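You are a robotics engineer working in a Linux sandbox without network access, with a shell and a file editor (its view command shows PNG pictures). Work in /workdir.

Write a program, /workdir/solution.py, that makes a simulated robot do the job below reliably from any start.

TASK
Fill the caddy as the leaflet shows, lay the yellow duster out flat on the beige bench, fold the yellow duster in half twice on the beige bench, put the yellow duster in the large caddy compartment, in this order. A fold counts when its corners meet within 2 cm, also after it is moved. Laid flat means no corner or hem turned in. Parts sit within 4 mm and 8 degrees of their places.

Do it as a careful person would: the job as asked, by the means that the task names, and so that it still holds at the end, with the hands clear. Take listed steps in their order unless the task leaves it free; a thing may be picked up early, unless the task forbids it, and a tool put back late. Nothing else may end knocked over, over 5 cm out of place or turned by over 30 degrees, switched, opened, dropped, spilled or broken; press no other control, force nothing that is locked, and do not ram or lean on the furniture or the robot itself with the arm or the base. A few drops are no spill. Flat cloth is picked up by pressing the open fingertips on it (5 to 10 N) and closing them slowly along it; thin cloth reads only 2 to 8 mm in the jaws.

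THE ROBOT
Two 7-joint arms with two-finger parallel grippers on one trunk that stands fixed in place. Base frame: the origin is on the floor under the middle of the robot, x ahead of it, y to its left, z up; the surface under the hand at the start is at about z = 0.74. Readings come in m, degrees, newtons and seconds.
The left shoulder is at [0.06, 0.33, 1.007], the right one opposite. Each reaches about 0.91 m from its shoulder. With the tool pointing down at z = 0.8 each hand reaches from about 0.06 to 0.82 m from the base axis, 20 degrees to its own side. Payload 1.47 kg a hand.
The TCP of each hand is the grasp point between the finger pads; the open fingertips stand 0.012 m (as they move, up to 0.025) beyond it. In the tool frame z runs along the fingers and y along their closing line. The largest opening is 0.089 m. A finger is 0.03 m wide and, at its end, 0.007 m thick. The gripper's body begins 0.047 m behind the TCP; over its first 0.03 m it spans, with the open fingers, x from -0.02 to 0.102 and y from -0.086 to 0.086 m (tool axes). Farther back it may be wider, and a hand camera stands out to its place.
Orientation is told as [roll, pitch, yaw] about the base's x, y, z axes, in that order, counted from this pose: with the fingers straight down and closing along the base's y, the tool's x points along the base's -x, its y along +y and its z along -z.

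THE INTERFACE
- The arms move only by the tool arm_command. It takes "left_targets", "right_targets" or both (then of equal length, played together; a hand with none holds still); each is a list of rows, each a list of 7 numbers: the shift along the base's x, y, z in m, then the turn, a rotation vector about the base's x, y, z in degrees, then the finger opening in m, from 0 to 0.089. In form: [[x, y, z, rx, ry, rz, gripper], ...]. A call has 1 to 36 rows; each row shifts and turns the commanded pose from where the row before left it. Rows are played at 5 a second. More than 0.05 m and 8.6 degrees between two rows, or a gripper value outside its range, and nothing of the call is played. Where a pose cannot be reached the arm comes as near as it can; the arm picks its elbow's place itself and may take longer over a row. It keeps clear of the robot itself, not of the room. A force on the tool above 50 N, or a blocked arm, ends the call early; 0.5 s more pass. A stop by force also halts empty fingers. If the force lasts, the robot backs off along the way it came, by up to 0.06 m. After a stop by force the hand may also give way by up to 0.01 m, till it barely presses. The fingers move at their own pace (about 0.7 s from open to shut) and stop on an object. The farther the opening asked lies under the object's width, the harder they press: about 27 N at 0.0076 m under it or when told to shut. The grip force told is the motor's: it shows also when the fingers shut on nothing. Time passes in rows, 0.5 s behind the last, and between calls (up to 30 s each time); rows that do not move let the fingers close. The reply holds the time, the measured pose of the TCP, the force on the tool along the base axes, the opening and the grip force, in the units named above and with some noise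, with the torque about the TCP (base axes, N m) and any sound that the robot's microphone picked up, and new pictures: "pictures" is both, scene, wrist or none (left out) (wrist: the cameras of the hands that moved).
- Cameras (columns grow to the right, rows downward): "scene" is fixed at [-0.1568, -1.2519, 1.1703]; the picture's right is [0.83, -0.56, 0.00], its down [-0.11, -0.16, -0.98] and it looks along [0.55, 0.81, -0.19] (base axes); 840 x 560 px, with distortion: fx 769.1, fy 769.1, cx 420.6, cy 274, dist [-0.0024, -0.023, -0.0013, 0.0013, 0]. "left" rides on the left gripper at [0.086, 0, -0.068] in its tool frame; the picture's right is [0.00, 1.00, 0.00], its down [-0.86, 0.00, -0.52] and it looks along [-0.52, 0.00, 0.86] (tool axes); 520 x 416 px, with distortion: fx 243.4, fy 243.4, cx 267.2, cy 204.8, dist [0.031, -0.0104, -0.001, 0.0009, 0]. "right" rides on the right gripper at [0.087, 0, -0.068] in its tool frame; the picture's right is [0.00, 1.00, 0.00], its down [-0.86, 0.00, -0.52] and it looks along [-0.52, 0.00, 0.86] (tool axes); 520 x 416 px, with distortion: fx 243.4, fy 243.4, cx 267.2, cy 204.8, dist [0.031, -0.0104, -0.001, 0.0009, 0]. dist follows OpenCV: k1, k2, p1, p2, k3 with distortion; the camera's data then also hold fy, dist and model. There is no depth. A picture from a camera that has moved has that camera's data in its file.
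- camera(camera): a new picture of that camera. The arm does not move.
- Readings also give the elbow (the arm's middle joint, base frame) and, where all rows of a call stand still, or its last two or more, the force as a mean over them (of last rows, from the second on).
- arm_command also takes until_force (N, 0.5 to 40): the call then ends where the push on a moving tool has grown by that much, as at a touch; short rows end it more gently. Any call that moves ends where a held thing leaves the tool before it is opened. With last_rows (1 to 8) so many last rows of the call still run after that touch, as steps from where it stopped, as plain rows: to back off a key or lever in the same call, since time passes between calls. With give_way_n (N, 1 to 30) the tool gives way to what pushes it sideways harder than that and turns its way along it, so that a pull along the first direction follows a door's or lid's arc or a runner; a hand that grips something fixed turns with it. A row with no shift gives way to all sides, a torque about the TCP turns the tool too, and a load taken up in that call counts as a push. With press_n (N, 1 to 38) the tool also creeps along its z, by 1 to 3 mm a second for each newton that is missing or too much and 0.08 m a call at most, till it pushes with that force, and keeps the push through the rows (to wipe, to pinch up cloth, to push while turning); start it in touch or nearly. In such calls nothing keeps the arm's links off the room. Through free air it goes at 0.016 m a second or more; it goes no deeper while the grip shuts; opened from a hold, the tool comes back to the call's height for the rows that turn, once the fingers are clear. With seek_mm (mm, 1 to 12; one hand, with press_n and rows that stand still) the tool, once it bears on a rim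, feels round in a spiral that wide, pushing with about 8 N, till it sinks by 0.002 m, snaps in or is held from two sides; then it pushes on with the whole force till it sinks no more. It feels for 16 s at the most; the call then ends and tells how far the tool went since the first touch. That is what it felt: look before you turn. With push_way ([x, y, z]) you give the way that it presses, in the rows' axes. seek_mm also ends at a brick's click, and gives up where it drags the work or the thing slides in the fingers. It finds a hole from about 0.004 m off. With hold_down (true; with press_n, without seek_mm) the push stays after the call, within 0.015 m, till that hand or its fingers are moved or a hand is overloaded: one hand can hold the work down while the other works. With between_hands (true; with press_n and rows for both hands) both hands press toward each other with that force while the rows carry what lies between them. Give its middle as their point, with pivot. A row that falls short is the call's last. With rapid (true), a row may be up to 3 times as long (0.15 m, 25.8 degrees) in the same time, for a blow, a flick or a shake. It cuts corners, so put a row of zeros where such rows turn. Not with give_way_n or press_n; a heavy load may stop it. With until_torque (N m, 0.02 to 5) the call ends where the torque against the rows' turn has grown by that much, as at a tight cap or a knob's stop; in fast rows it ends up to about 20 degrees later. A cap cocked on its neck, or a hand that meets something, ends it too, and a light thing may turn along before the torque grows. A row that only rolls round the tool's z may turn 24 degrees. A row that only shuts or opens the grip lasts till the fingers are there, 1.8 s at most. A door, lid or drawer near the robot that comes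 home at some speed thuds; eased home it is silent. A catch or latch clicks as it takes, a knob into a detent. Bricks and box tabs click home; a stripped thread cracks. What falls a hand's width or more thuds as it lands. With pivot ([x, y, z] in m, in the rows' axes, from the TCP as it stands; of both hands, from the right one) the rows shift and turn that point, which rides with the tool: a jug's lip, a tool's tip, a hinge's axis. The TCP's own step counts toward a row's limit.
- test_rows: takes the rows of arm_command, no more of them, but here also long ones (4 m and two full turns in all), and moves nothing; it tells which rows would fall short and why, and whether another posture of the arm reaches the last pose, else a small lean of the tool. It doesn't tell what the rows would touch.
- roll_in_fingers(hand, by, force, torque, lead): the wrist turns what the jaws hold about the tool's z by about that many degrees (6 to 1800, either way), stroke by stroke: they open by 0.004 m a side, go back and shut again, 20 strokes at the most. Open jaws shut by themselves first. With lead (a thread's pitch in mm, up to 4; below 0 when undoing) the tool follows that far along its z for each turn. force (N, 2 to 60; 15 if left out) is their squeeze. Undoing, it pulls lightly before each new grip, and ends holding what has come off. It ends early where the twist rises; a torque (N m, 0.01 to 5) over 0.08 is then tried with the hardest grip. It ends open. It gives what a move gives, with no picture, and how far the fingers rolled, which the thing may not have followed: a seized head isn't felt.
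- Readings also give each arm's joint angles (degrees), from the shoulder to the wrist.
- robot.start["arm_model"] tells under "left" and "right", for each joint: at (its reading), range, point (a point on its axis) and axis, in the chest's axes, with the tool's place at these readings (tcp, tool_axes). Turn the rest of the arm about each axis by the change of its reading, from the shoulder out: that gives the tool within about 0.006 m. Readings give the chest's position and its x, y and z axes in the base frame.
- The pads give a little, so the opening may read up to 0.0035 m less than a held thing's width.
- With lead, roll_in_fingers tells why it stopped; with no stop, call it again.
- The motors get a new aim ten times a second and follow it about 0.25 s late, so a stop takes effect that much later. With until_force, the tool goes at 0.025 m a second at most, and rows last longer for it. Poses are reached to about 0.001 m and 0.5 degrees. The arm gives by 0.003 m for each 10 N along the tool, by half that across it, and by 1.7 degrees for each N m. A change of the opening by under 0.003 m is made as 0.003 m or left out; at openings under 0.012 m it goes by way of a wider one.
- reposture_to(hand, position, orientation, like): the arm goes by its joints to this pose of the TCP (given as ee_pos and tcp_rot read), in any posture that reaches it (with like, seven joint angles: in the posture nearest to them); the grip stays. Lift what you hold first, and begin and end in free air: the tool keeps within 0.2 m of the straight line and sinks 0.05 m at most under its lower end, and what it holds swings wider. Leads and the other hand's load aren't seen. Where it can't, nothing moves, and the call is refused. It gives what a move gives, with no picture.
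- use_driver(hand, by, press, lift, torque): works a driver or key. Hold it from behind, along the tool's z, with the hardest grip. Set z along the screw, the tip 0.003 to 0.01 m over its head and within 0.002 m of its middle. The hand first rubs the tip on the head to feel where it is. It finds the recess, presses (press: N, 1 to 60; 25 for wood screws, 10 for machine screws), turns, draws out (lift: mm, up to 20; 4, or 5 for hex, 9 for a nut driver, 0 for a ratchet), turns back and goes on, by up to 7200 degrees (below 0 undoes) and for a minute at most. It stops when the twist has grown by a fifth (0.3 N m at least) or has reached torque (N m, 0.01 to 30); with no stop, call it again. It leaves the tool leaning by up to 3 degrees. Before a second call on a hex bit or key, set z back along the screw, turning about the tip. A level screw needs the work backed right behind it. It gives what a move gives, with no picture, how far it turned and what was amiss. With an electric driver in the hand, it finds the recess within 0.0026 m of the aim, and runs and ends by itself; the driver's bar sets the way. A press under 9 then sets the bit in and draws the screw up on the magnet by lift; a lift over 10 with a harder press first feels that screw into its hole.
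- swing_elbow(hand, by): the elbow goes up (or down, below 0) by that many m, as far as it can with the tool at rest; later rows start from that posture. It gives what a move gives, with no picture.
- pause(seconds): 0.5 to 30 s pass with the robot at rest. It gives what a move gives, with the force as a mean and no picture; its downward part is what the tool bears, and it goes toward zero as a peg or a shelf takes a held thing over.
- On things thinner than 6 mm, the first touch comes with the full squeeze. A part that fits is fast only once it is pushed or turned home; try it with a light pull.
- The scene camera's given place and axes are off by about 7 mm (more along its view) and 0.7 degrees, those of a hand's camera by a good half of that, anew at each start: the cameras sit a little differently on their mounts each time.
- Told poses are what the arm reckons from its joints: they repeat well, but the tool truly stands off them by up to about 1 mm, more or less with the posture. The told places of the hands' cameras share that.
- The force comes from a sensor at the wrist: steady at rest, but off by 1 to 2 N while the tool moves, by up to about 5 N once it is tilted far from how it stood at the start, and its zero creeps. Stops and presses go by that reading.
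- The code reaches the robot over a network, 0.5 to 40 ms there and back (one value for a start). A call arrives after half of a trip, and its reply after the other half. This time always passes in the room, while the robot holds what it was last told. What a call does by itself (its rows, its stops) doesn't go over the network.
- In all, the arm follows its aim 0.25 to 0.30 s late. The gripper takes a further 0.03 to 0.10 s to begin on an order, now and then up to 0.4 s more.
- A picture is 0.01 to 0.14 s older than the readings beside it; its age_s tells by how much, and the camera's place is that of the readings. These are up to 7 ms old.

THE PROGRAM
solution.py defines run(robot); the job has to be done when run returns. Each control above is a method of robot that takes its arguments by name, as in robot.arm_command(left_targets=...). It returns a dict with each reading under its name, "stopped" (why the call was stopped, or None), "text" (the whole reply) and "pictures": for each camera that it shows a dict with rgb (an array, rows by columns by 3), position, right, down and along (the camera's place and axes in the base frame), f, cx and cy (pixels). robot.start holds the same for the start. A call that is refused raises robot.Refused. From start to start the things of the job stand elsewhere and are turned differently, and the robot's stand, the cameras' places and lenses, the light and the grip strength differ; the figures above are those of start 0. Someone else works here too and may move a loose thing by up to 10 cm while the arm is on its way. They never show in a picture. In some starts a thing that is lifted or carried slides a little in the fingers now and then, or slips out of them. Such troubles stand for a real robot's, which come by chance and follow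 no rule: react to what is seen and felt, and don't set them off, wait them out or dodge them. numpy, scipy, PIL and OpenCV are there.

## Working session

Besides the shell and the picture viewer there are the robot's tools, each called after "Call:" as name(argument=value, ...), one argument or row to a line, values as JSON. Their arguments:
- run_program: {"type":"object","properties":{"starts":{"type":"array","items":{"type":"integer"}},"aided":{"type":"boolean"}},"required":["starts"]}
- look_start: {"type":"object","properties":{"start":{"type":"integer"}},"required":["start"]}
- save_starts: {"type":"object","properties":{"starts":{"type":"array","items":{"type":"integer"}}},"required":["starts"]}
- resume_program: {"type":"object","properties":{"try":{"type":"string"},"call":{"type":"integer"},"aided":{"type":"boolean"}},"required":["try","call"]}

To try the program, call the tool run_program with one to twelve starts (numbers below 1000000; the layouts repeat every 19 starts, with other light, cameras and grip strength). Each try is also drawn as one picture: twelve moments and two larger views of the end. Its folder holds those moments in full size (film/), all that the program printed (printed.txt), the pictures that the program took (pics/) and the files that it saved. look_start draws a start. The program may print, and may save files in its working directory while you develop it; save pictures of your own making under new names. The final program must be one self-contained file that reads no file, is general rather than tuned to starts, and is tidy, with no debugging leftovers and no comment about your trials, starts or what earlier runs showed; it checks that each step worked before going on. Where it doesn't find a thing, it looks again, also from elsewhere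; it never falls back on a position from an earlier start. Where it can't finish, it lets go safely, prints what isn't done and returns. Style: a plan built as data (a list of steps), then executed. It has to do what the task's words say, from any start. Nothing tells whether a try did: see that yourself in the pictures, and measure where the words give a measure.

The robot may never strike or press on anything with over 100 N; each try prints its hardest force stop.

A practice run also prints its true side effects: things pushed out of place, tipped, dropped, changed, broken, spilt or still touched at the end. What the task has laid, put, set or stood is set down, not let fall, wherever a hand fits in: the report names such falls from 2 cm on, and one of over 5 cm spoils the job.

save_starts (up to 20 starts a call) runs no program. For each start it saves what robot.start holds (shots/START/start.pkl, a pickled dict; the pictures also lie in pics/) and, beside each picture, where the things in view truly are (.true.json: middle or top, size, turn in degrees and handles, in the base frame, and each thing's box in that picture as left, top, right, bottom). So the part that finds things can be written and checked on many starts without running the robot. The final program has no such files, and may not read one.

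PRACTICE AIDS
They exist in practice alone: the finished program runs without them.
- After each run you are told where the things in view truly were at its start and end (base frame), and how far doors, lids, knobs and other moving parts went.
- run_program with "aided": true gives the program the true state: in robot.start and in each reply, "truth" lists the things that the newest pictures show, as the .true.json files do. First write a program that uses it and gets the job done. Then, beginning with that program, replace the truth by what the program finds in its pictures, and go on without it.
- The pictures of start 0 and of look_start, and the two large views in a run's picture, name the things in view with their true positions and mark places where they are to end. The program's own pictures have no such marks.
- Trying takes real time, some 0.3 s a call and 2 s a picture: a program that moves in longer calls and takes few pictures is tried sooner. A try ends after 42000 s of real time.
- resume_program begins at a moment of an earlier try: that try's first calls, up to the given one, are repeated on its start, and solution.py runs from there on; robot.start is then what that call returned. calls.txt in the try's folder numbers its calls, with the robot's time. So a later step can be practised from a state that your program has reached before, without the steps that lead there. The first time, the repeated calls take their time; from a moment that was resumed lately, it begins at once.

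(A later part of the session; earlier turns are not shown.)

View /workdir/viz/m.png

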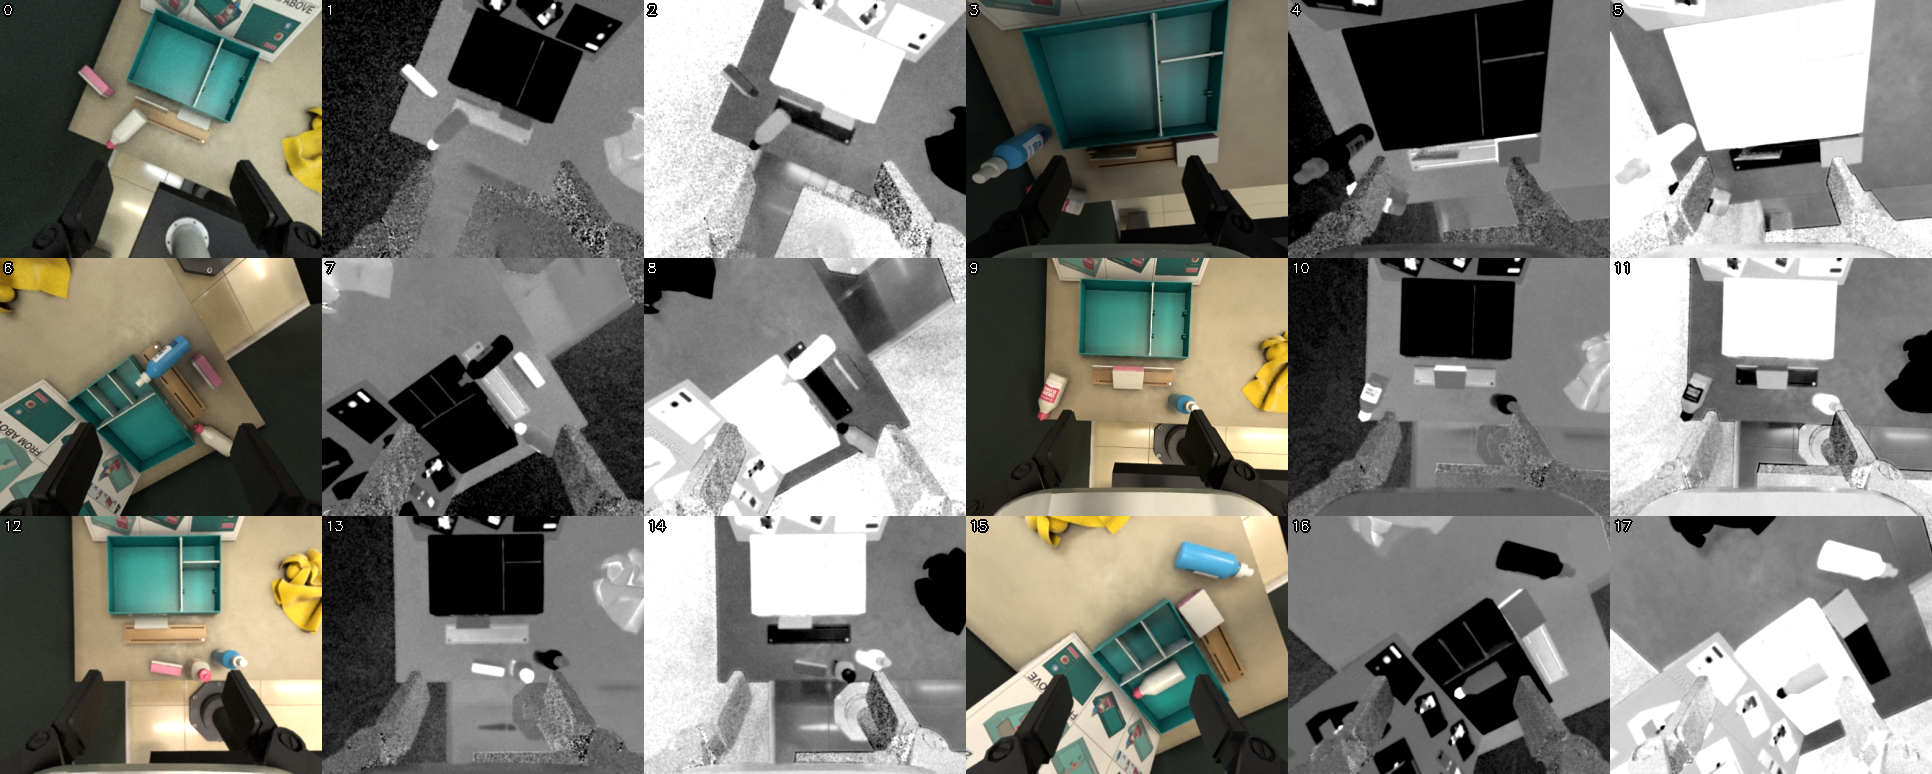

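```bash
cd /workdir && ls && wc -l src/*.py dev/*.py tools/* 2>/dev/null | tail -80
```

```text
dev
pics
runs
shots
solution.py
src
src_ctx5
src_ctx6
src_ctx7
src_ctx8
start0
tools
viz
   157 src/00_head.py
   231 src/10_hands.py
    97 src/20_view.py
   193 src/30_things.py
    97 src/40_grips.py
   137 src/50_scene.py
   151 src/60_caddy.py
   176 src/70_sheet.py
   451 src/80_duster.py
    46 src/90_plan.py
     1 dev/arm.py
     4 dev/c.py
    32 dev/d.py
     7 dev/e.py
    31 dev/explore_base.py
     5 dev/f.py
     1 dev/k.py
    11 dev/r.py
    74 dev/wrap.py
   121 dev/x0.py
     3 tools/b.sh
    12 tools/both.py
    37 tools/cloth.py
    24 tools/drops.py
    10 tools/hand.py
    10 tools/jaws.py
     2 tools/last.sh
    18 tools/layouts.py
    26 tools/lib.py
    23 tools/lines.py
    14 tools/montage.py
    15 tools/peeks.py
    22 tools/plans.py
    12 tools/q.py
    31 tools/reach.py
     3 tools/s.sh
    18 tools/shots.py
    22 tools/views.py
  2325 total
```

```bash
cd /workdir && cat src/00_head.py src/10_hands.py
```

```text
"""Fill a cleaning caddy, then spread, fold and stow a duster, with two arms and their hand cameras."""
import copy
import math
from dataclasses import dataclass, replace
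from functools import partial
from itertools import permutations, product
from typing import Callable

import cv2
import numpy as np
from scipy import ndimage
from scipy.optimize import least_squares
from scipy.spatial import cKDTree
from scipy.spatial.transform import Rotation

LEFT, RIGHT = HANDS = ("left", "right")
SHOULDER = {LEFT: np.array([0.06, 0.33, 1.007]), RIGHT: np.array([0.06, -0.33, 1.007])}
TOOL_DOWN = np.diag([-1.0, 1.0, -1.0])
CAMERA_IN_TOOL = np.array([0.086, 0.0, -0.068])
CAMERA_TILT = 31.0
OPEN = 0.089
UP = np.array([0.0, 0.0, 1.0])

BENCH = 0.74
CADDY_HALF = np.array([0.103, 0.153])
CADDY_FLOOR = BENCH + 0.003
CADDY_RIM = BENCH + 0.05
CLEAR = BENCH + 0.21


class Trouble(Exception):
    """A step could not be done."""


# ---------------------------------------------------------------- geometry

def vec(*values):
    return np.array(values, float)


def at(point, z):
    return vec(point[0], point[1], z)


def heading(degrees):
    return vec(math.cos(math.radians(degrees)), math.sin(math.radians(degrees)), 0.0)


def bearing(vector):
    return math.degrees(math.atan2(vector[1], vector[0]))


def level(vector):
    """The horizontal unit vector along the given one."""
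    return at(vector, 0.0) / max(math.hypot(vector[0], vector[1]), 1e-9)


def left_of(vector):
    return vec(-vector[1], vector[0], 0.0)


def norm(vector):
    return float(np.linalg.norm(vector))


def wrap(degrees, period=360.0):
    return (degrees + period / 2) % period - period / 2


def turn(vector):
    return Rotation.from_rotvec(vector, degrees=True).as_matrix()


def tool(yaw, pitch=0.0, roll=0.0):
    """The tool's axes; the camera is on the side opposite to the yaw's heading."""
    return Rotation.from_euler("xyz", [roll, pitch, yaw], degrees=True).as_matrix() @ TOOL_DOWN


def leaning(yaw, lean):
    return turn(at(lean, 0.0)) @ tool(yaw)


def yaw_and_lean(axes):
    back = -axes[:, 2]
    lean = level(np.cross(UP, back)) * math.degrees(math.atan2(math.hypot(back[0], back[1]), back[2]))
    return bearing(-(turn(-lean) @ axes)[:, 0]), lean


def tip_length(opening):
    """How far the fingertips stand beyond the TCP."""
    return math.sqrt(0.055 ** 2 - (opening / 2 - 0.009) ** 2) - 0.030


def box(xs, ys, zs):
    return np.array([(x, y, z) for x in xs for y in ys for z in zs], float)


def rings(*profile, count=24):
    """Points on circles about the z axis, each given by its radius and its height over the bench."""
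    return np.array([heading(angle) * radius + UP * (BENCH + height)
                     for radius, height in profile for angle in np.arange(count) * 360 / count])


def gripper_blocks(opening):
    """Blocks in the tool's frame that hold the pads, fingers, knuckles and links, the body, wrist and camera."""
    pad, finger, knuckle = opening / 2 + vec(0.007, 0.012, 0.032)
    link, tip = opening * 0.4 + 0.051, tip_length(opening)
    return np.array([[(-0.016, 0.016), (-pad, pad), (-0.02, tip)],
                     [(-0.016, 0.016), (-finger, finger), (-0.02, tip - 0.009)],
                     [(-0.016, 0.016), (-knuckle, knuckle), (-0.035, -0.01)],
                     [(-0.016, 0.016), (-link, link), (-0.1, -0.03)],
                     [(-0.03, 0.03), (-0.054, 0.054), (-0.1, -0.045)],
                     [(-0.053, 0.04), (-0.05, 0.05), (-0.2, -0.085)],
                     [(0.03, 0.108), (-0.013, 0.013), (-0.125, -0.058)]])


def finger_parts(opening):
    """The corners, in the tool's frame, of what the hand's camera sees of both fingers."""
    parts = []
    for (xs, (_, outer), zs), inner in zip(gripper_blocks(opening), vec(0.5, 0.5, 0.5, 0.25) * opening):
        parts += [box(xs, (side * inner, side * outer), zs) for side in (-1, 1)]
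    return parts


def gripper_gaps(place, axes, opening, points):
    """Each point's distance from the gripper."""
    blocks, local = gripper_blocks(opening), ((points - place) @ axes)[:, None]
    beyond = np.maximum(blocks[:, :, 0] - local, local - blocks[:, :, 1])
    return (np.linalg.norm(np.maximum(beyond, 0), axis=2) + np.minimum(beyond.max(2), 0)).min(1)


@dataclass
class Pose:
    """A place and a turn on the bench, or so much above it."""
    x: float
    y: float
    yaw: float
    lift: float = 0.0

    @property
    def centre(self):
        return vec(self.x, self.y, self.lift)

    def world(self, points):
        return np.asarray(points, float) @ turn(UP * self.yaw).T + self.centre

    def local(self, points):
        return (np.asarray(points, float) - self.centre) @ turn(UP * self.yaw)

    def then(self, inner):
        """The pose on the bench of something given in this one's frame."""
        return Pose(*self.world(inner.centre)[:2], self.yaw + inner.yaw, self.lift + inner.lift)

    def sees(self, other):
        """The other pose in this one's frame."""
        x, y, lift = self.local(other.centre)
        return Pose(x, y, wrap(other.yaw - self.yaw), lift)

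# ---------------------------------------------------------------- moving

class Arm:
    """The joints of one arm, to choose postures with the elbow upright and to foresee reach."""

    def __init__(self, hand, model, chest):
        self.hand = hand
        self.side = 1 if hand == LEFT else -1
        self.rest = np.array(model["at"], float)
        self.points = np.array([*model["point"], model["tcp"]], float) + chest
        self.spins = np.array(model["axis"], float)
        self.axes = np.array(model["tool_axes"], float).T

    def outward(self, place):
        return bearing(place - SHOULDER[self.hand])

    def forward(self, joints):
        """The joints' places and the TCP, the joints' axes, and the tool's axes."""
        points, spins, axes = self.points.copy(), self.spins.copy(), np.eye(3)
        for k, own in enumerate(turn(self.spins * (joints - self.rest)[:, None])):
            spins[k] = axes @ self.spins[k]
            axes = axes @ own
            points[k + 1] = points[k] + axes @ (self.points[k + 1] - self.points[k])
        return points, spins, axes @ self.axes

    def solve(self, place, axes):
        """Joint angles for the pose, well within the joints' ends, or None."""
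        out = self.outward(place - 0.25 * axes[:, 2])
        wrist = (yaw_and_lean(axes)[0] - out) % 360 - 180
        joints, free = vec(-self.side * out, 10, 0, 105, 0, 65, self.side * wrist), [0, 1, 3, 4, 5, 6]
        for _ in range(25):
            points, spins, now = self.forward(joints)
            error = np.concatenate([place - points[7], 0.3 * Rotation.from_matrix(axes @ now.T).as_rotvec()])
            if norm(error) < 1e-4:
                fine = joints[3] > 42 and joints[3] < 170 and joints[5] > 12 and abs(joints[6]) < 165
                return joints if fine and abs(joints[4]) < 90 else None
            slopes = np.hstack([np.cross(spins, points[7] - points[:7]), 0.3 * spins])[free].T
            change = np.degrees(np.linalg.solve(slopes.T @ slopes + 2e-5 * np.eye(6), slopes.T @ error))
            joints[free] += change * min(1.0, 25 / np.abs(change).max())
        return None

    def leftmost(self, joints):
        """How far the housings of the elbow and the wrist stand out along y."""
        points, spins, _ = self.forward(joints)
        return max(points[k, 1] + length * spins[k, 1] + radius * math.sqrt(max(1 - spins[k, 1] ** 2, 0))
                   for k, length, radius in ((3, 0.13, 0.045), (5, 0.088, 0.035)))


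@dataclass
class Aim:
    """A waypoint of one hand; what is left out stays as it is."""
    place: np.ndarray = None
    axes: np.ndarray = None
    opening: float = None


class Hands:
    """Both arms: their latest readings, their moves and their cameras."""

    def __init__(self, robot):
        self.robot = robot
        self.reading = robot.start
        self.arm = {hand: Arm(hand, robot.start["arm_model"][hand], robot.start["chest position"]) for hand in HANDS}
        self.aim = {hand: Aim(self.place(hand), self.axes(hand), OPEN) for hand in HANDS}
        self.mount = {hand: np.zeros(6) for hand in HANDS}
        self.wall = SHOULDER[LEFT][1] + 0.2

    def place(self, hand):
        return np.array(self.reading[hand + "_ee_pos"], float)

    def axes(self, hand):
        roll, pitch, yaw = self.reading[hand + "_tcp_rot"]
        return tool(yaw, pitch, roll)

    def force(self, hand):
        return np.array(self.reading.get(hand + "_mean force", self.reading[hand + "_wrist_force"]), float)

    def width(self, hand):
        return self.reading[hand + "_grip_width"]

    def squeeze(self, hand):
        return self.reading[hand + "_grip_force"]

    def joints(self, hand):
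        return np.array(self.reading[hand + "_joint angles"], float)

    def plan(self, paths, step, spin):
        """Rows along the waypoints. The wrist turns the way that keeps the camera from facing its shoulder."""
        rows, state = {hand: [] for hand in paths}, {}
        for hand in paths:
            yaw, lean = yaw_and_lean(self.aim[hand].axes)
            wound = self.arm[hand].outward(self.place(hand)) + 180 + self.arm[hand].side * self.joints(hand)[6]
            state[hand] = (self.aim[hand].place, wound + wrap(yaw - wound), lean, self.aim[hand].opening)
        for aims in zip(*paths.values()):
            before, count = dict(state), 1
            for hand, aim in zip(paths, aims):
                place, yaw, lean, opening = state[hand]
                place = place if aim.place is None else aim.place
                if aim.axes is not None:
                    (yaw, lean), out = yaw_and_lean(aim.axes), self.arm[hand].outward(place)
                    yaw = out + (yaw - out) % 360
                state[hand] = (place, yaw, lean, opening if aim.opening is None else aim.opening)
                angle = math.hypot(yaw - before[hand][1], norm(lean - before[hand][2]))
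                count = max(count, math.ceil(max(norm(place - before[hand][0]) / step, angle / spin) - 1e-6))
            for hand in paths:
                (start, yaw0, lean0, _), (place, yaw, lean, opening) = before[hand], state[hand]
                stages = [leaning(yaw0 + (yaw - yaw0) * k, lean0 + (lean - lean0) * k)
                          for k in np.linspace(0, 1, count + 1)]
                for last, following in zip(stages, stages[1:]):
                    twist = Rotation.from_matrix(following @ last.T).as_rotvec(degrees=True)
                    rows[hand].append([float(value) for value in (*(place - start) / count, *twist, opening)])
        return rows

    def note_aim(self, hand, place, axes, opening):
        """Keeps track of the commanded pose, from which rows count; the readings take out its drift."""
        shift, twist = self.place(hand) - place, Rotation.from_matrix(self.axes(hand) @ axes.T).as_rotvec(degrees=True)
        trust = 1.0 if norm(shift) > 0.002 or norm(twist) > 1.0 else 0.3
        self.aim[hand] = Aim(place + trust * shift, turn(trust * twist) @ axes, opening)

    def play(self, rows, **options):
        """Plays the rows; tells whether all of them were played."""
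        for first in range(0, len(next(iter(rows.values()))), 36):
            parts = {hand: its_rows[first:first + 36] for hand, its_rows in rows.items()}
            self.reading = self.robot.arm_command(**{hand + "_targets": parts[hand] for hand in parts}, **options)
            for hand, part in parts.items():
                passed = [(self.aim[hand].place, self.aim[hand].axes)]
                for row in np.repeat(part, 10, 0) / 10:
                    passed.append((passed[-1][0] + row[:3], turn(row[3:6]) @ passed[-1][1]))
                if self.reading["stopped"]:
                    passed.sort(key=lambda pose: -norm(pose[0] - self.place(hand)))
                self.note_aim(hand, *passed[-1], part[-1][6])
            if self.reading["stopped"] or "out of reach" in self.reading["text"]:
                return False
        return True

    def move(self, paths, step=0.04, spin=8.0, **options):
        return self.play(self.plan(paths, step, spin), **options)

    def go(self, hand, *aims, **options):
        return self.move({hand: aims}, **options)

    def shift(self, hand, offset, **options):
        return self.go(hand, Aim(self.aim[hand].place + offset), **options)

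    def wait(self, hands, rows=2):
        return self.move({hand: [Aim()] * rows for hand in hands})

    def grip(self, hands, opening, rows=3):
        return self.move({hand: [Aim(opening=opening)] * rows for hand in hands})

    def wall_gap(self, hand, joints, opening):
        points, _, axes = self.arm[hand].forward(joints)
        corners = np.concatenate([box(*block) for block in gripper_blocks(opening)]) @ axes.T + points[7]
        return self.wall - max(self.arm[hand].leftmost(joints), corners[:, 1].max())

    def posture(self, hand, place, axes, opening=OPEN):
        """Joint angles for the pose that keep the arm off the side wall, or None."""
        joints = self.arm[hand].solve(place, axes)
        return joints if joints is not None and self.wall_gap(hand, joints, opening) > 0 else None

    def route(self, hand, start, goal, opening):
        """The postures to pass between two; near the side wall the arm first swings away from it."""
        for swing in range(0, 50, 5):
            legs = [joints + vec(swing, 0, 0, 0, 0, 0, 0) for joints in (start, goal)]
            if all(self.wall_gap(hand, between, opening) > 0 for between in np.linspace(*legs, 14)[1:-1]):
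                break
        return [start, *legs, goal] if swing else [start, goal]

    def travel(self, hand, place, axes):
        """A long way through free air, by the joints; tells whether nothing stopped it."""
        goal = self.arm[hand].solve(place, axes)
        if goal is None:
            raise Trouble(f"the {hand} hand cannot reach {np.round(place, 2)}")
        for joints in self.route(hand, self.joints(hand), goal, self.aim[hand].opening)[1:]:
            points, _, its_axes = self.arm[hand].forward(joints)
            angles = Rotation.from_matrix(its_axes @ TOOL_DOWN).as_euler("xyz", degrees=True)
            try:
                self.reading = self.robot.reposture_to(hand=hand, position=points[7].tolist(),
                                                       orientation=angles.tolist(), like=joints.tolist())
                self.note_aim(hand, points[7], its_axes, self.aim[hand].opening)
            except self.robot.Refused:
                self.go(hand, Aim(points[7], its_axes))
            if self.reading["stopped"]:
                return False
        return True

    def rise(self, hand, z=CLEAR):
        """Goes up to the height; where the arm is too short for that, it draws in on the way."""
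        place, path = self.aim[hand].place, []
        for height in np.arange(z, place[2] + 0.004, -0.03)[::-1]:
            for _ in range(3):
                if self.arm[hand].solve(at(place, height), self.axes(hand)) is None and norm(place[:2]) > 0.6:
                    place = place + 0.01 * level(SHOULDER[hand] - place)
            path.append(Aim(at(place, height)))
        return not path or self.go(hand, *path)

    def come_down_to(self, hand, place, axes):
        """Travels at a clear height to above the pose, or as near to that as the arm reaches, and goes down to it."""
        over = at(place, max(place[2], CLEAR + 0.1 * (1 + axes[2, 2])))
        for _ in range(10):
            if self.arm[hand].solve(over, axes) is None:
                over = over + 0.01 * level(SHOULDER[hand] - place)
        self.rise(hand)
        return self.travel(hand, over, axes) and (norm(over - place) < 0.001 or self.go(hand, Aim(place, axes)))

    def park(self, hand):
        self.rise(hand)
        self.travel(hand, SHOULDER[hand] + vec(0.33, -0.2 * (hand == RIGHT), 0.05), tool(180.0))

    def look(self, hand):
        fingers = [part @ self.axes(hand).T + self.place(hand) for part in finger_parts(self.width(hand))]
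        return View(self.robot.camera(camera=hand)["pictures"][hand], self.mount[hand], fingers)

    def look_from(self, hand, place, axes):
        """A picture taken at rest with the tool at that pose."""
        self.rise(hand)
        self.travel(hand, place, axes)
        self.wait([hand], 1)
        return self.look(hand)

    def look_at(self, hand, target, yaw, slant, distance):
        """A picture of the target along about that heading and that far from straight down; None if out of reach."""
        for change, less in product((0, 15, -15, 30, -30), (0, 8)):
            sight = heading(yaw + change) * math.sin(math.radians(slant - less)) - UP * math.cos(math.radians(slant - less))
            axes = tool(yaw + change, max(CAMERA_TILT - 8 - slant, 0))
            place = target - distance * sight - axes @ CAMERA_IN_TOOL
            place = place - sight * max(CLEAR - place[2], 0) / -sight[2]
            if self.posture(hand, place, axes) is not None:
                return self.look_from(hand, place, axes)
        return None
```

```bash
cd /workdir && cat src/20_view.py src/30_things.py src/40_grips.py
```

```text
# ---------------------------------------------------------------- pictures

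class View:
    """A hand camera's picture; `mount` corrects the camera's told place (3 in m) and axes (3 in degrees)."""

    def __init__(self, picture, mount, fingers):
        self.picture = picture
        self.mount = mount
        self.rgb = np.asarray(picture["rgb"], np.float32)
        self.focal = vec(picture["f"], picture.get("fy", picture["f"]))
        self.middle = vec(picture["cx"], picture["cy"])
        self.dist = np.asarray(picture.get("dist", np.zeros(5)), float)
        self.size = vec(self.rgb.shape[1], self.rgb.shape[0])
        self.smooth = cv2.GaussianBlur(self.rgb, (0, 0), 0.8)
        self.light = self.smooth.mean(2)
        self.fingers = fingers
        self.blank([])

    def frame(self, mount=None):
        mount = self.mount if mount is None else mount
        axes = np.column_stack([self.picture[key] for key in ("right", "down", "along")])
        return self.picture["position"] + axes @ mount[:3], axes @ turn(mount[3:])

    @property
    def eye(self):
        return self.frame()[0]

    def project(self, points, mount=None):
        eye, axes = self.frame(mount)
        seen = (np.asarray(points) - eye) @ axes
        depth = np.maximum(seen[..., 2], 1e-3)
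        x, y = np.clip(seen[..., 0] / depth, -2, 2), np.clip(seen[..., 1] / depth, -2, 2)
        k1, k2, p1, p2, k3 = self.dist
        r2 = np.minimum(x * x + y * y, 3.0)
        gain = 1 + r2 * (k1 + r2 * (k2 + r2 * k3))
        bent = np.stack([x * gain + 2 * p1 * x * y + p2 * (r2 + 2 * x * x),
                         y * gain + 2 * p2 * x * y + p1 * (r2 + 2 * y * y)], -1)
        return bent * self.focal + self.middle

    def rays(self, pixels):
        matrix = np.array([[self.focal[0], 0, self.middle[0]], [0, self.focal[1], self.middle[1]], [0, 0, 1]])
        flat = cv2.undistortPoints(np.asarray(pixels, float).reshape(-1, 1, 2), matrix, self.dist)[:, 0]
        return np.column_stack([flat, np.ones(len(flat))]) @ self.frame()[1].T

    def on_level(self, pixels, z):
        rays, eye = self.rays(pixels), self.eye
        return eye + rays * ((z - eye[2]) / np.minimum(rays[:, 2], -1e-3))[:, None]

    def silhouette(self, bodies, margin):
        """The pixels that the bodies, each given by its points, cover or come near."""
        image = np.zeros(self.light.shape, np.uint8)
        for points in bodies:
            hull = cv2.convexHull(np.rint(self.project(points)).astype(np.int32))
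            cv2.fillConvexPoly(image, hull, 1)
            cv2.polylines(image, [hull], True, 1, 2 * margin)
        return image > 0

    def blank(self, bodies):
        """Marks the gripper and the bodies as hiding what lies behind them."""
        self.clear = ~(self.silhouette(self.fingers, 7) | self.silhouette(bodies, 3))
        self.clear[int(0.89 * self.size[1]):] = False
        return self

    def without(self, bodies):
        return copy.copy(self).blank(bodies)

    def shows(self, pixels):
        """Which pixels lie in the picture, off the gripper and off what is blanked out."""
        return np.all((pixels >= 1) & (pixels <= self.size - 2), -1) & (self.sample(self.clear, pixels) > 0.5)

    def share(self, colour):
        """For each pixel, from 0 to 1, how surely it has the colour."""
        return np.clip((self.smooth @ colour / (self.light + 12) - 0.1) / 0.14, 0, 1)

    def sample(self, image, pixels):
        flat = np.asarray(pixels, np.float32).reshape(-1, 2)
        padded = np.concatenate([flat, np.zeros((-len(flat) % 1000, 2), np.float32)]).reshape(-1, 1000, 2)
        values = cv2.remap(np.asarray(image, np.float32), padded, None, cv2.INTER_LINEAR)
        return values.reshape(-1, *image.shape[2:])[:len(flat)].reshape(*pixels.shape[:-1], *image.shape[2:])


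def grid(centre, half, step, z):
    """Points on a level, indexed by x, then y."""
    xs = centre[0] + np.arange(-round(half[0] / step), round(half[0] / step) + 1) * step
    ys = centre[1] + np.arange(-round(half[1] / step), round(half[1] / step) + 1) * step
    x, y = np.meshgrid(xs, ys, indexing="ij")
    return np.stack([x, y, np.full_like(x, z)], -1)


def peak(profiles):
    """Where each row of values is highest, between the samples, and how high."""
    rows = np.arange(len(profiles))
    best = np.clip(np.argmax(profiles, 1), 1, profiles.shape[1] - 2)
    low, top, high = (profiles[rows, best + k] for k in (-1, 0, 1))
    return best + np.clip((low - high) / np.minimum(2 * (low + high - 2 * top), -1e-6), -1, 1), top


# ---------------------------------------------------------------- rigid things

TEAL, PINK, BLUE = vec(-1, 0.8, 0.2), vec(0.5, -1, 0.5), vec(-0.2, -0.8, 1)
BRIGHT = vec(0.5, 0.0, 0.5)
DIVIDER_TOP = CADDY_FLOOR + 0.044


@dataclass(eq=False)
class Shape:
    """How a thing looks and what room it takes, in its own frame: x to its back, z as on the bench."""
    colour: np.ndarray
    outline: np.ndarray
    body: np.ndarray
    top: float
    round: bool = False


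def shell(half_x, half_y, top):
    """Points on the walls of an upright box."""
    xs, ys = (np.linspace(-half, half, int(half / 0.005) + 2) for half in (half_x, half_y))
    zs = np.arange(top, BENCH, -0.015)
    return np.concatenate([box(xs, ys[[0, -1]], zs), box(xs[[0, -1]], ys, zs)])


def divider(length):
    return Shape(BRIGHT, box((-0.0015, 0.0015), (-length / 2, length / 2), [DIVIDER_TOP]),
                 shell(0.0015, length / 2, DIVIDER_TOP), DIVIDER_TOP)


def bottle(colour, outline, *profile):
    heights = np.arange(profile[-1][1], 0, -0.008)
    radii = np.interp(heights, *np.transpose(profile)[::-1])
    return Shape(colour, outline, rings(*zip(radii, heights), count=16), BENCH + profile[-1][1], round=True)


CADDY = Shape(TEAL, box(*np.outer(CADDY_HALF, (-1, 1)), (BENCH, CADDY_RIM)), shell(*CADDY_HALF, CADDY_RIM), CADDY_RIM)
LONG_DIVIDER, SHORT_DIVIDER = divider(0.199), divider(0.097)
SPONGE = Shape(PINK, box((-0.015, 0.008), (-0.042, 0.042), [BENCH + 0.06]), shell(0.015, 0.042, BENCH + 0.06),
               BENCH + 0.06)
CREAM = bottle(PINK, rings((0.014, 0.113), (0.014, 0.133)),
               (0.028, 0.083), (0.014, 0.113), (0.014, 0.134), (0.004, 0.142))
SPRAY = bottle(BLUE, rings((0.023, 0.087), (0.023, 0.098), (0.013, 0.115)),
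               (0.023, 0.098), (0.0135, 0.115), (0.0135, 0.134), (0.008, 0.136), (0.008, 0.152))
RACK_PLACES = (Pose(-0.0175, 0, 0), Pose(0.0175, -0.066, 0), Pose(0.0175, 0.066, 0))
RACK_BODY, RACK_FROM_EDGE = grid((0, 0), (0.035, 0.125), 0.005, BENCH + 0.014)[::2, ::2].reshape(-1, 3), 0.1315


def level_map(views, image_of, points):
    """The mean over the views of an image's values at the points, and how many views show each point."""
    total, count = np.zeros(points.shape[:-1]), np.zeros(points.shape[:-1])
    for view in views:
        pixels = view.project(points)
        shown = view.shows(pixels)
        total += shown * view.sample(image_of(view), pixels)
        count += shown
    return total / np.maximum(count, 1), count


def best_match(evidence, points, inside, reach, halo, yaws):
    """The pose at which a pattern covers most evidence and its halo least, with a score of up to 1."""
    step = points[1, 0, 0] - points[0, 0, 0]
    spots, best = grid((0, 0), (reach + halo,) * 2, step, 0.0), (-1.0, None)
    for yaw in yaws:
        local = Pose(0, 0, yaw).local(spots)
        pattern = inside(local[..., 0], local[..., 1])
        around = ~pattern & (ndimage.distance_transform_edt(~pattern) * step <= halo)
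        kernel = pattern / pattern.sum() - 0.7 * around / around.sum()
        score = cv2.filter2D(evidence.astype(np.float32), -1, kernel, borderType=cv2.BORDER_CONSTANT)
        index = np.unravel_index(np.argmax(score), score.shape)
        best = max(best, (float(score[index]), Pose(*points[index][:2], yaw)), key=lambda match: match[0])
    return best


def search(shape, views, centre, half):
    """The rough pose of a coloured thing: where the views agree on its colour at the height of its widest part."""
    z, step, inside, reach, yaws = {
        CADDY: (CADDY_RIM, 0.004, lambda x, y: (abs(x) < CADDY_HALF[0]) & (abs(y) < CADDY_HALF[1]), 0.19,
                range(-40, 41, 2)),
        SPONGE: (SPONGE.top, 0.002, lambda x, y: (abs(x + 0.0035) < 0.0115) & (abs(y) < 0.042), 0.046,
                 range(-90, 90, 5)),
        CREAM: (BENCH + 0.13, 0.002, lambda x, y: np.hypot(x, y) < 0.014, 0.016, [0]),
        SPRAY: (BENCH + 0.098, 0.002, lambda x, y: np.hypot(x, y) < 0.023, 0.025, [0]),
    }[shape]
    points = grid(centre, half, step, z)
    mean, count = level_map(views, lambda view: view.share(shape.colour), points)
    evidence = (1.5 * mean ** 2 - 0.5) * np.minimum(count / min(len(views), 2), 1)
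    score, pose = best_match(evidence, points, inside, reach, 0.012, yaws)
    return pose if score > 0.25 else None


def search_rack(views, centre, half):
    """The rough pose of the rack, by the bright top edges of its three dividers."""
    points = grid(centre, half, 0.0015, DIVIDER_TOP)
    mean, _ = level_map(views, lambda view: np.log(view.smooth @ BRIGHT + 10), points)
    ridge = np.clip(mean - np.maximum(np.roll(mean, 3, 0), np.roll(mean, -3, 0)), 0, 0.3) / 0.3

    def inside(x, y):
        return np.any([(abs(x - place.x) < 0.0015) & (abs(y - place.y) < length / 2)
                       for place, length in zip(RACK_PLACES, (0.199, 0.097, 0.097))], 0)

    score, pose = best_match(ridge, points, inside, 0.12, 0.005, np.arange(-6, 6.1, 1.0))
    return pose if score > 0.12 else None


def find_edges(view, shape, pose, reach):
    """Along the shape's outline: its points, the nearest edges of its colour, their normals, and the points tried."""
    seen = pose.world(shape.outline) - view.eye
    hull = shape.outline[cv2.convexHull(np.float32(seen[:, :2] / -seen[:, 2:]), returnPoints=False)[:, 0]]
    points, along = [], []
    for start, end in zip(hull, np.roll(hull, -1, 0)):
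        count = max(round(norm(end - start) / 0.003), 1)
        points += [start + (end - start) * (k + 0.5) / count for k in range(count)]
        along += [(end - start) / norm(end - start)] * count
    points = np.array(points)
    pixels = view.project(pose.world(points))
    tangents = view.project(pose.world(points + np.array(along) * 0.001)) - pixels
    tangents /= np.linalg.norm(tangents, axis=1, keepdims=True) + 1e-9
    normals = tangents[:, ::-1] * (-1, 1)
    offsets = np.arange(-reach - 2.5, reach + 2.6, 0.5)
    strips = (pixels[:, None, None] + normals[:, None, None] * offsets[:, None, None]
              + tangents[:, None, None] * np.arange(-1.0, 1.1)[:, None])
    tried = view.shows(strips).all((1, 2))
    colours = view.sample(view.rgb, strips).mean(2)
    drop = -ndimage.gaussian_filter1d(colours @ shape.colour, 1.5, axis=1, order=1)[:, 5:-5]
    index, height = peak(drop)
    found = tried & (height > 0.017 * (colours.mean((1, 2)) + 20)) & (index > 0.5) & (index < drop.shape[1] - 1.5)
    edges = pixels + normals * (offsets[5] + index / 2)[:, None]
    return points[found], edges[found], normals[found], int(tried.sum())


def fit_outline(shape, views, pose, reach=8, slack=None):
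    """Refines a pose on the edges in the views and tells which share of the outline bears it out.

    With `slack` (m, degrees) the views' camera mount is refined too, by about that much."""
    start = views[0].mount.copy()
    spread = np.repeat(slack, 3) if slack else np.ones(0)
    state = np.concatenate([[pose.x, pose.y, pose.yaw, 0.0], np.zeros(len(spread))])
    guess, unit = state.copy(), np.concatenate([[0.001, 0.001, 0.5, 0.2], spread])

    def misses(values):
        mount = start + values[4:] if slack else start
        trial = Pose(*values[:3], pose.lift)
        return np.concatenate([((view.project(trial.world(points), mount) - edges) * normals).sum(1)
                               + values[3] for view, (points, edges, normals, _) in zip(views, found)])

    def cost(values):
        doubt = np.concatenate([[0.02, 0.02, 0.01 if shape.round else 10.0, 0.3], spread])
        return np.concatenate([misses(values) * weights, (values - guess) / doubt])

    for its_reach in (reach, (reach + 2) / 2, 2, 2):
        found = [find_edges(view, shape, Pose(*state[:3], pose.lift), its_reach) for view in views]
        if sum(len(points) for points, *_ in found) < 8:
            return pose, 0.0
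        for width in (its_reach, its_reach / 2, its_reach / 4):
            weights = 1 / np.sqrt(1 + (misses(state) / width) ** 2)
            state = least_squares(cost, state, x_scale=unit, max_nfev=6).x
        if slack:
            views[0].mount[:] = start + state[4:]
    return Pose(*state[:3], pose.lift), float((np.abs(misses(state)) < 1.2).sum() / sum(tried for *_, tried in found))


def white_side_back(views, pose):
    """The sponge's pose, turned half round if its white layer lies on the other side of the pink."""
    turned = pose.then(Pose(-0.007, 0, 180))
    strip = box((0.0105, 0.0125), np.linspace(-0.035, 0.035, 15), [SPONGE.top])
    return max(pose, turned, key=lambda one: level_map(views, lambda view: view.rgb.min(2), one.world(strip))[0].mean())


def label_yaw(shape, views, pose):
    """The bottle's yaw by the side edges of its label, which is at the front, and how well they show."""
    half, colour = (60, -BLUE + vec(0.5, -0.5, 0)) if shape is SPRAY else (53, PINK)
    steps = np.arange(1.0, 25.0, 1.5)
    angles = np.outer((-1, 1), (half,))[:, None] + np.outer((1, -1), steps)[:, None] * vec(1, -1)[:, None]
    out = -np.stack([np.cos(np.radians(angles)), np.sin(np.radians(angles)), 0 * angles], -1)
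    radius = 0.023 if shape is SPRAY else (abs(out / (0.023, 0.025, 1)) ** 3.2).sum(-1, keepdims=True) ** (-1 / 3.2)
    surface = (out * radius)[..., None, :] + UP * (BENCH + np.linspace(0.052, 0.074, 6))[:, None]
    yaws = np.arange(-180.0, 180.0)
    turns = turn(np.outer(yaws, UP))
    points, normals = (np.einsum("yij,...j->y...i", turns, own) for own in (surface, out))
    points += pose.centre
    scores, weights = np.zeros(360), np.zeros(360)
    for view in views:
        pixels, sight = view.project(points), view.eye - points[..., 0, :]
        distance = np.linalg.norm(sight, axis=-1)
        facing = (sight * normals).sum(-1) / distance
        weight = np.clip(facing - 0.15, 0, 0.4) * view.shows(pixels).all(-1) * np.minimum(0.3 / distance, 1)
        weight = weight.min(2) * np.exp(-steps / 10)
        tint = view.sample(view.smooth @ colour / (view.light + 12), pixels).mean(-1)
        scores += ((tint[:, :, 0] - tint[:, :, 1]) * weight).sum((1, 2))
        weights += weight.sum((1, 2))
    best = int(np.argmax(scores))
    return yaws[best], scores[best]


# ---------------------------------------------------------------- choosing a grip

@dataclass(eq=False)
class Part:
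    """One part of the kit: its place in the caddy's frame, the jaws' openings, and grips as (offset, depth)."""
    name: str
    shape: Shape
    home: Pose
    width: float
    approach: float
    shut: float
    grips: tuple


LONG = Part("long divider", LONG_DIVIDER, Pose(0, -0.046, 90), 0.003, 0.014, 0.0,
            ((0.0, 0.026), (0.012, 0.026), (0.025, 0.02), (0.04, 0.02), (0.06, 0.026)))
FAR = Part("far short divider", SHORT_DIVIDER, Pose(0.034, -0.101, 0), 0.003, 0.014, 0.0,
           ((0.0, 0.026), (0.012, 0.026), (0.024, 0.026)))
NEAR = replace(FAR, name="near short divider", home=Pose(-0.034, -0.101, 0))
PAD = Part("sponge", SPONGE, Pose(-0.0678, -0.1003, 0, 0.003), 0.03, 0.046, 0.014,
           ((0.0, 0.024), (0.012, 0.024), (0.024, 0.024)))
CLEANER = Part("cream cleaner", CREAM, Pose(0, -0.1003, 0, 0.003), 0.028, 0.05, 0.0, ((0.0, 0.028),))
SPRAYER = Part("glass spray", SPRAY, Pose(0.0678, -0.1003, 0, 0.003), 0.027, 0.05, 0.0, ((0.0, 0.035),))
DIVIDERS, LOOSE = (LONG, FAR, NEAR), (PAD, CLEANER, SPRAYER)


@dataclass
class Grip:
    """The tool's pose in the frame of the part that it holds."""
    point: np.ndarray
    axes: np.ndarray
    cost: float = 0.0

    def on(self, pose, lift=0.0):
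        return pose.world(self.point) + UP * lift, turn(UP * pose.yaw) @ self.axes

    def holding(self, points, place, axes):
        """Where the part's points are with the tool at that pose."""
        return (points - self.point) @ self.axes @ axes.T + place


def grips_of(part):
    """All ways to take a standing part from above."""
    yaws = range(0, 360, 15) if part.shape.round else (90, 270)
    for yaw, pitch, (offset, depth) in product(yaws, (0, 10, -10, 20, -20, 30, -30), part.grips):
        axes = tool(yaw, pitch)
        for y in {offset, -offset}:
            point = vec(0.0, y, part.shape.top - depth + 0.006) - (tip_length(part.width) - 0.006) * axes[:, 2]
            yield Grip(point, axes, abs(pitch) / 10 + offset / 0.02)


def room_for(part, grip, pose, obstacles):
    """The least gap between the obstacles and the gripper on its way down to the grip, less a margin for tall ones."""
    near = obstacles[np.linalg.norm((obstacles - pose.world(grip.point))[:, :2], axis=1) < 0.19]
    margins = 0.004 * (near[:, 2] > SPONGE.top + 0.004)
    return min((gripper_gaps(*grip.on(pose, up), part.approach, near) - margins).min(initial=1.0)
               for up in (0.0, 0.03, 0.06))


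def carrying_lift(hands, part, grip, start, goal, obstacles):
    """The least lift at which part and gripper pass well clear of all obstacles; or None."""
    tree = cKDTree(obstacles)

    def clear(joints):
        points, _, axes = hands.arm[LEFT].forward(joints)
        return (tree.query(grip.holding(part.shape.body, points[7], axes))[0].min() > 0.025
                and gripper_gaps(points[7], axes, part.width, obstacles).min() > 0.015)

    for lift in (0.09, 0.12, 0.15, 0.175):
        ends = [hands.posture(LEFT, *grip.on(pose, lift), part.approach) for pose in (start, goal)]
        if all(joints is not None for joints in ends):
            route = hands.route(LEFT, *ends, part.width)
            if all(map(clear, np.concatenate([np.linspace(*leg, 12) for leg in zip(route, route[1:])]))):
                return lift
    return None


def choose_grip(hands, part, start, goals, obstacles):
    """The best grip that takes the part from its start to one of the goals, that goal and the lift; or None."""
    options, tall = [], obstacles[obstacles[:, 2] > CADDY_RIM + 0.005]
    for grip in grips_of(part):
        room = room_for(part, grip, start, tall if part in DIVIDERS else obstacles)
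        for goal in goals if room > 0.001 else []:
            least, cost = min(room, room_for(part, grip, goal, tall)), grip.cost
            for place, axes in (grip.on(start), grip.on(goal)):
                wrist = abs((yaw_and_lean(axes)[0] - hands.arm[LEFT].outward(place)) % 360 - 180)
                cost += wrist / 180 + max(wrist - 140, 0) / 10
            if least > 0.001:
                options.append((cost + max(0.008 - least, 0) / 0.002, grip, goal))
    for _, grip, goal in sorted(options, key=lambda option: option[0]):
        if all(hands.posture(LEFT, *grip.on(pose), part.approach) is not None for pose in (goal, start)):
            lift = carrying_lift(hands, part, grip, start, goal, obstacles)
            if lift:
                return grip, goal, lift
    return None
```

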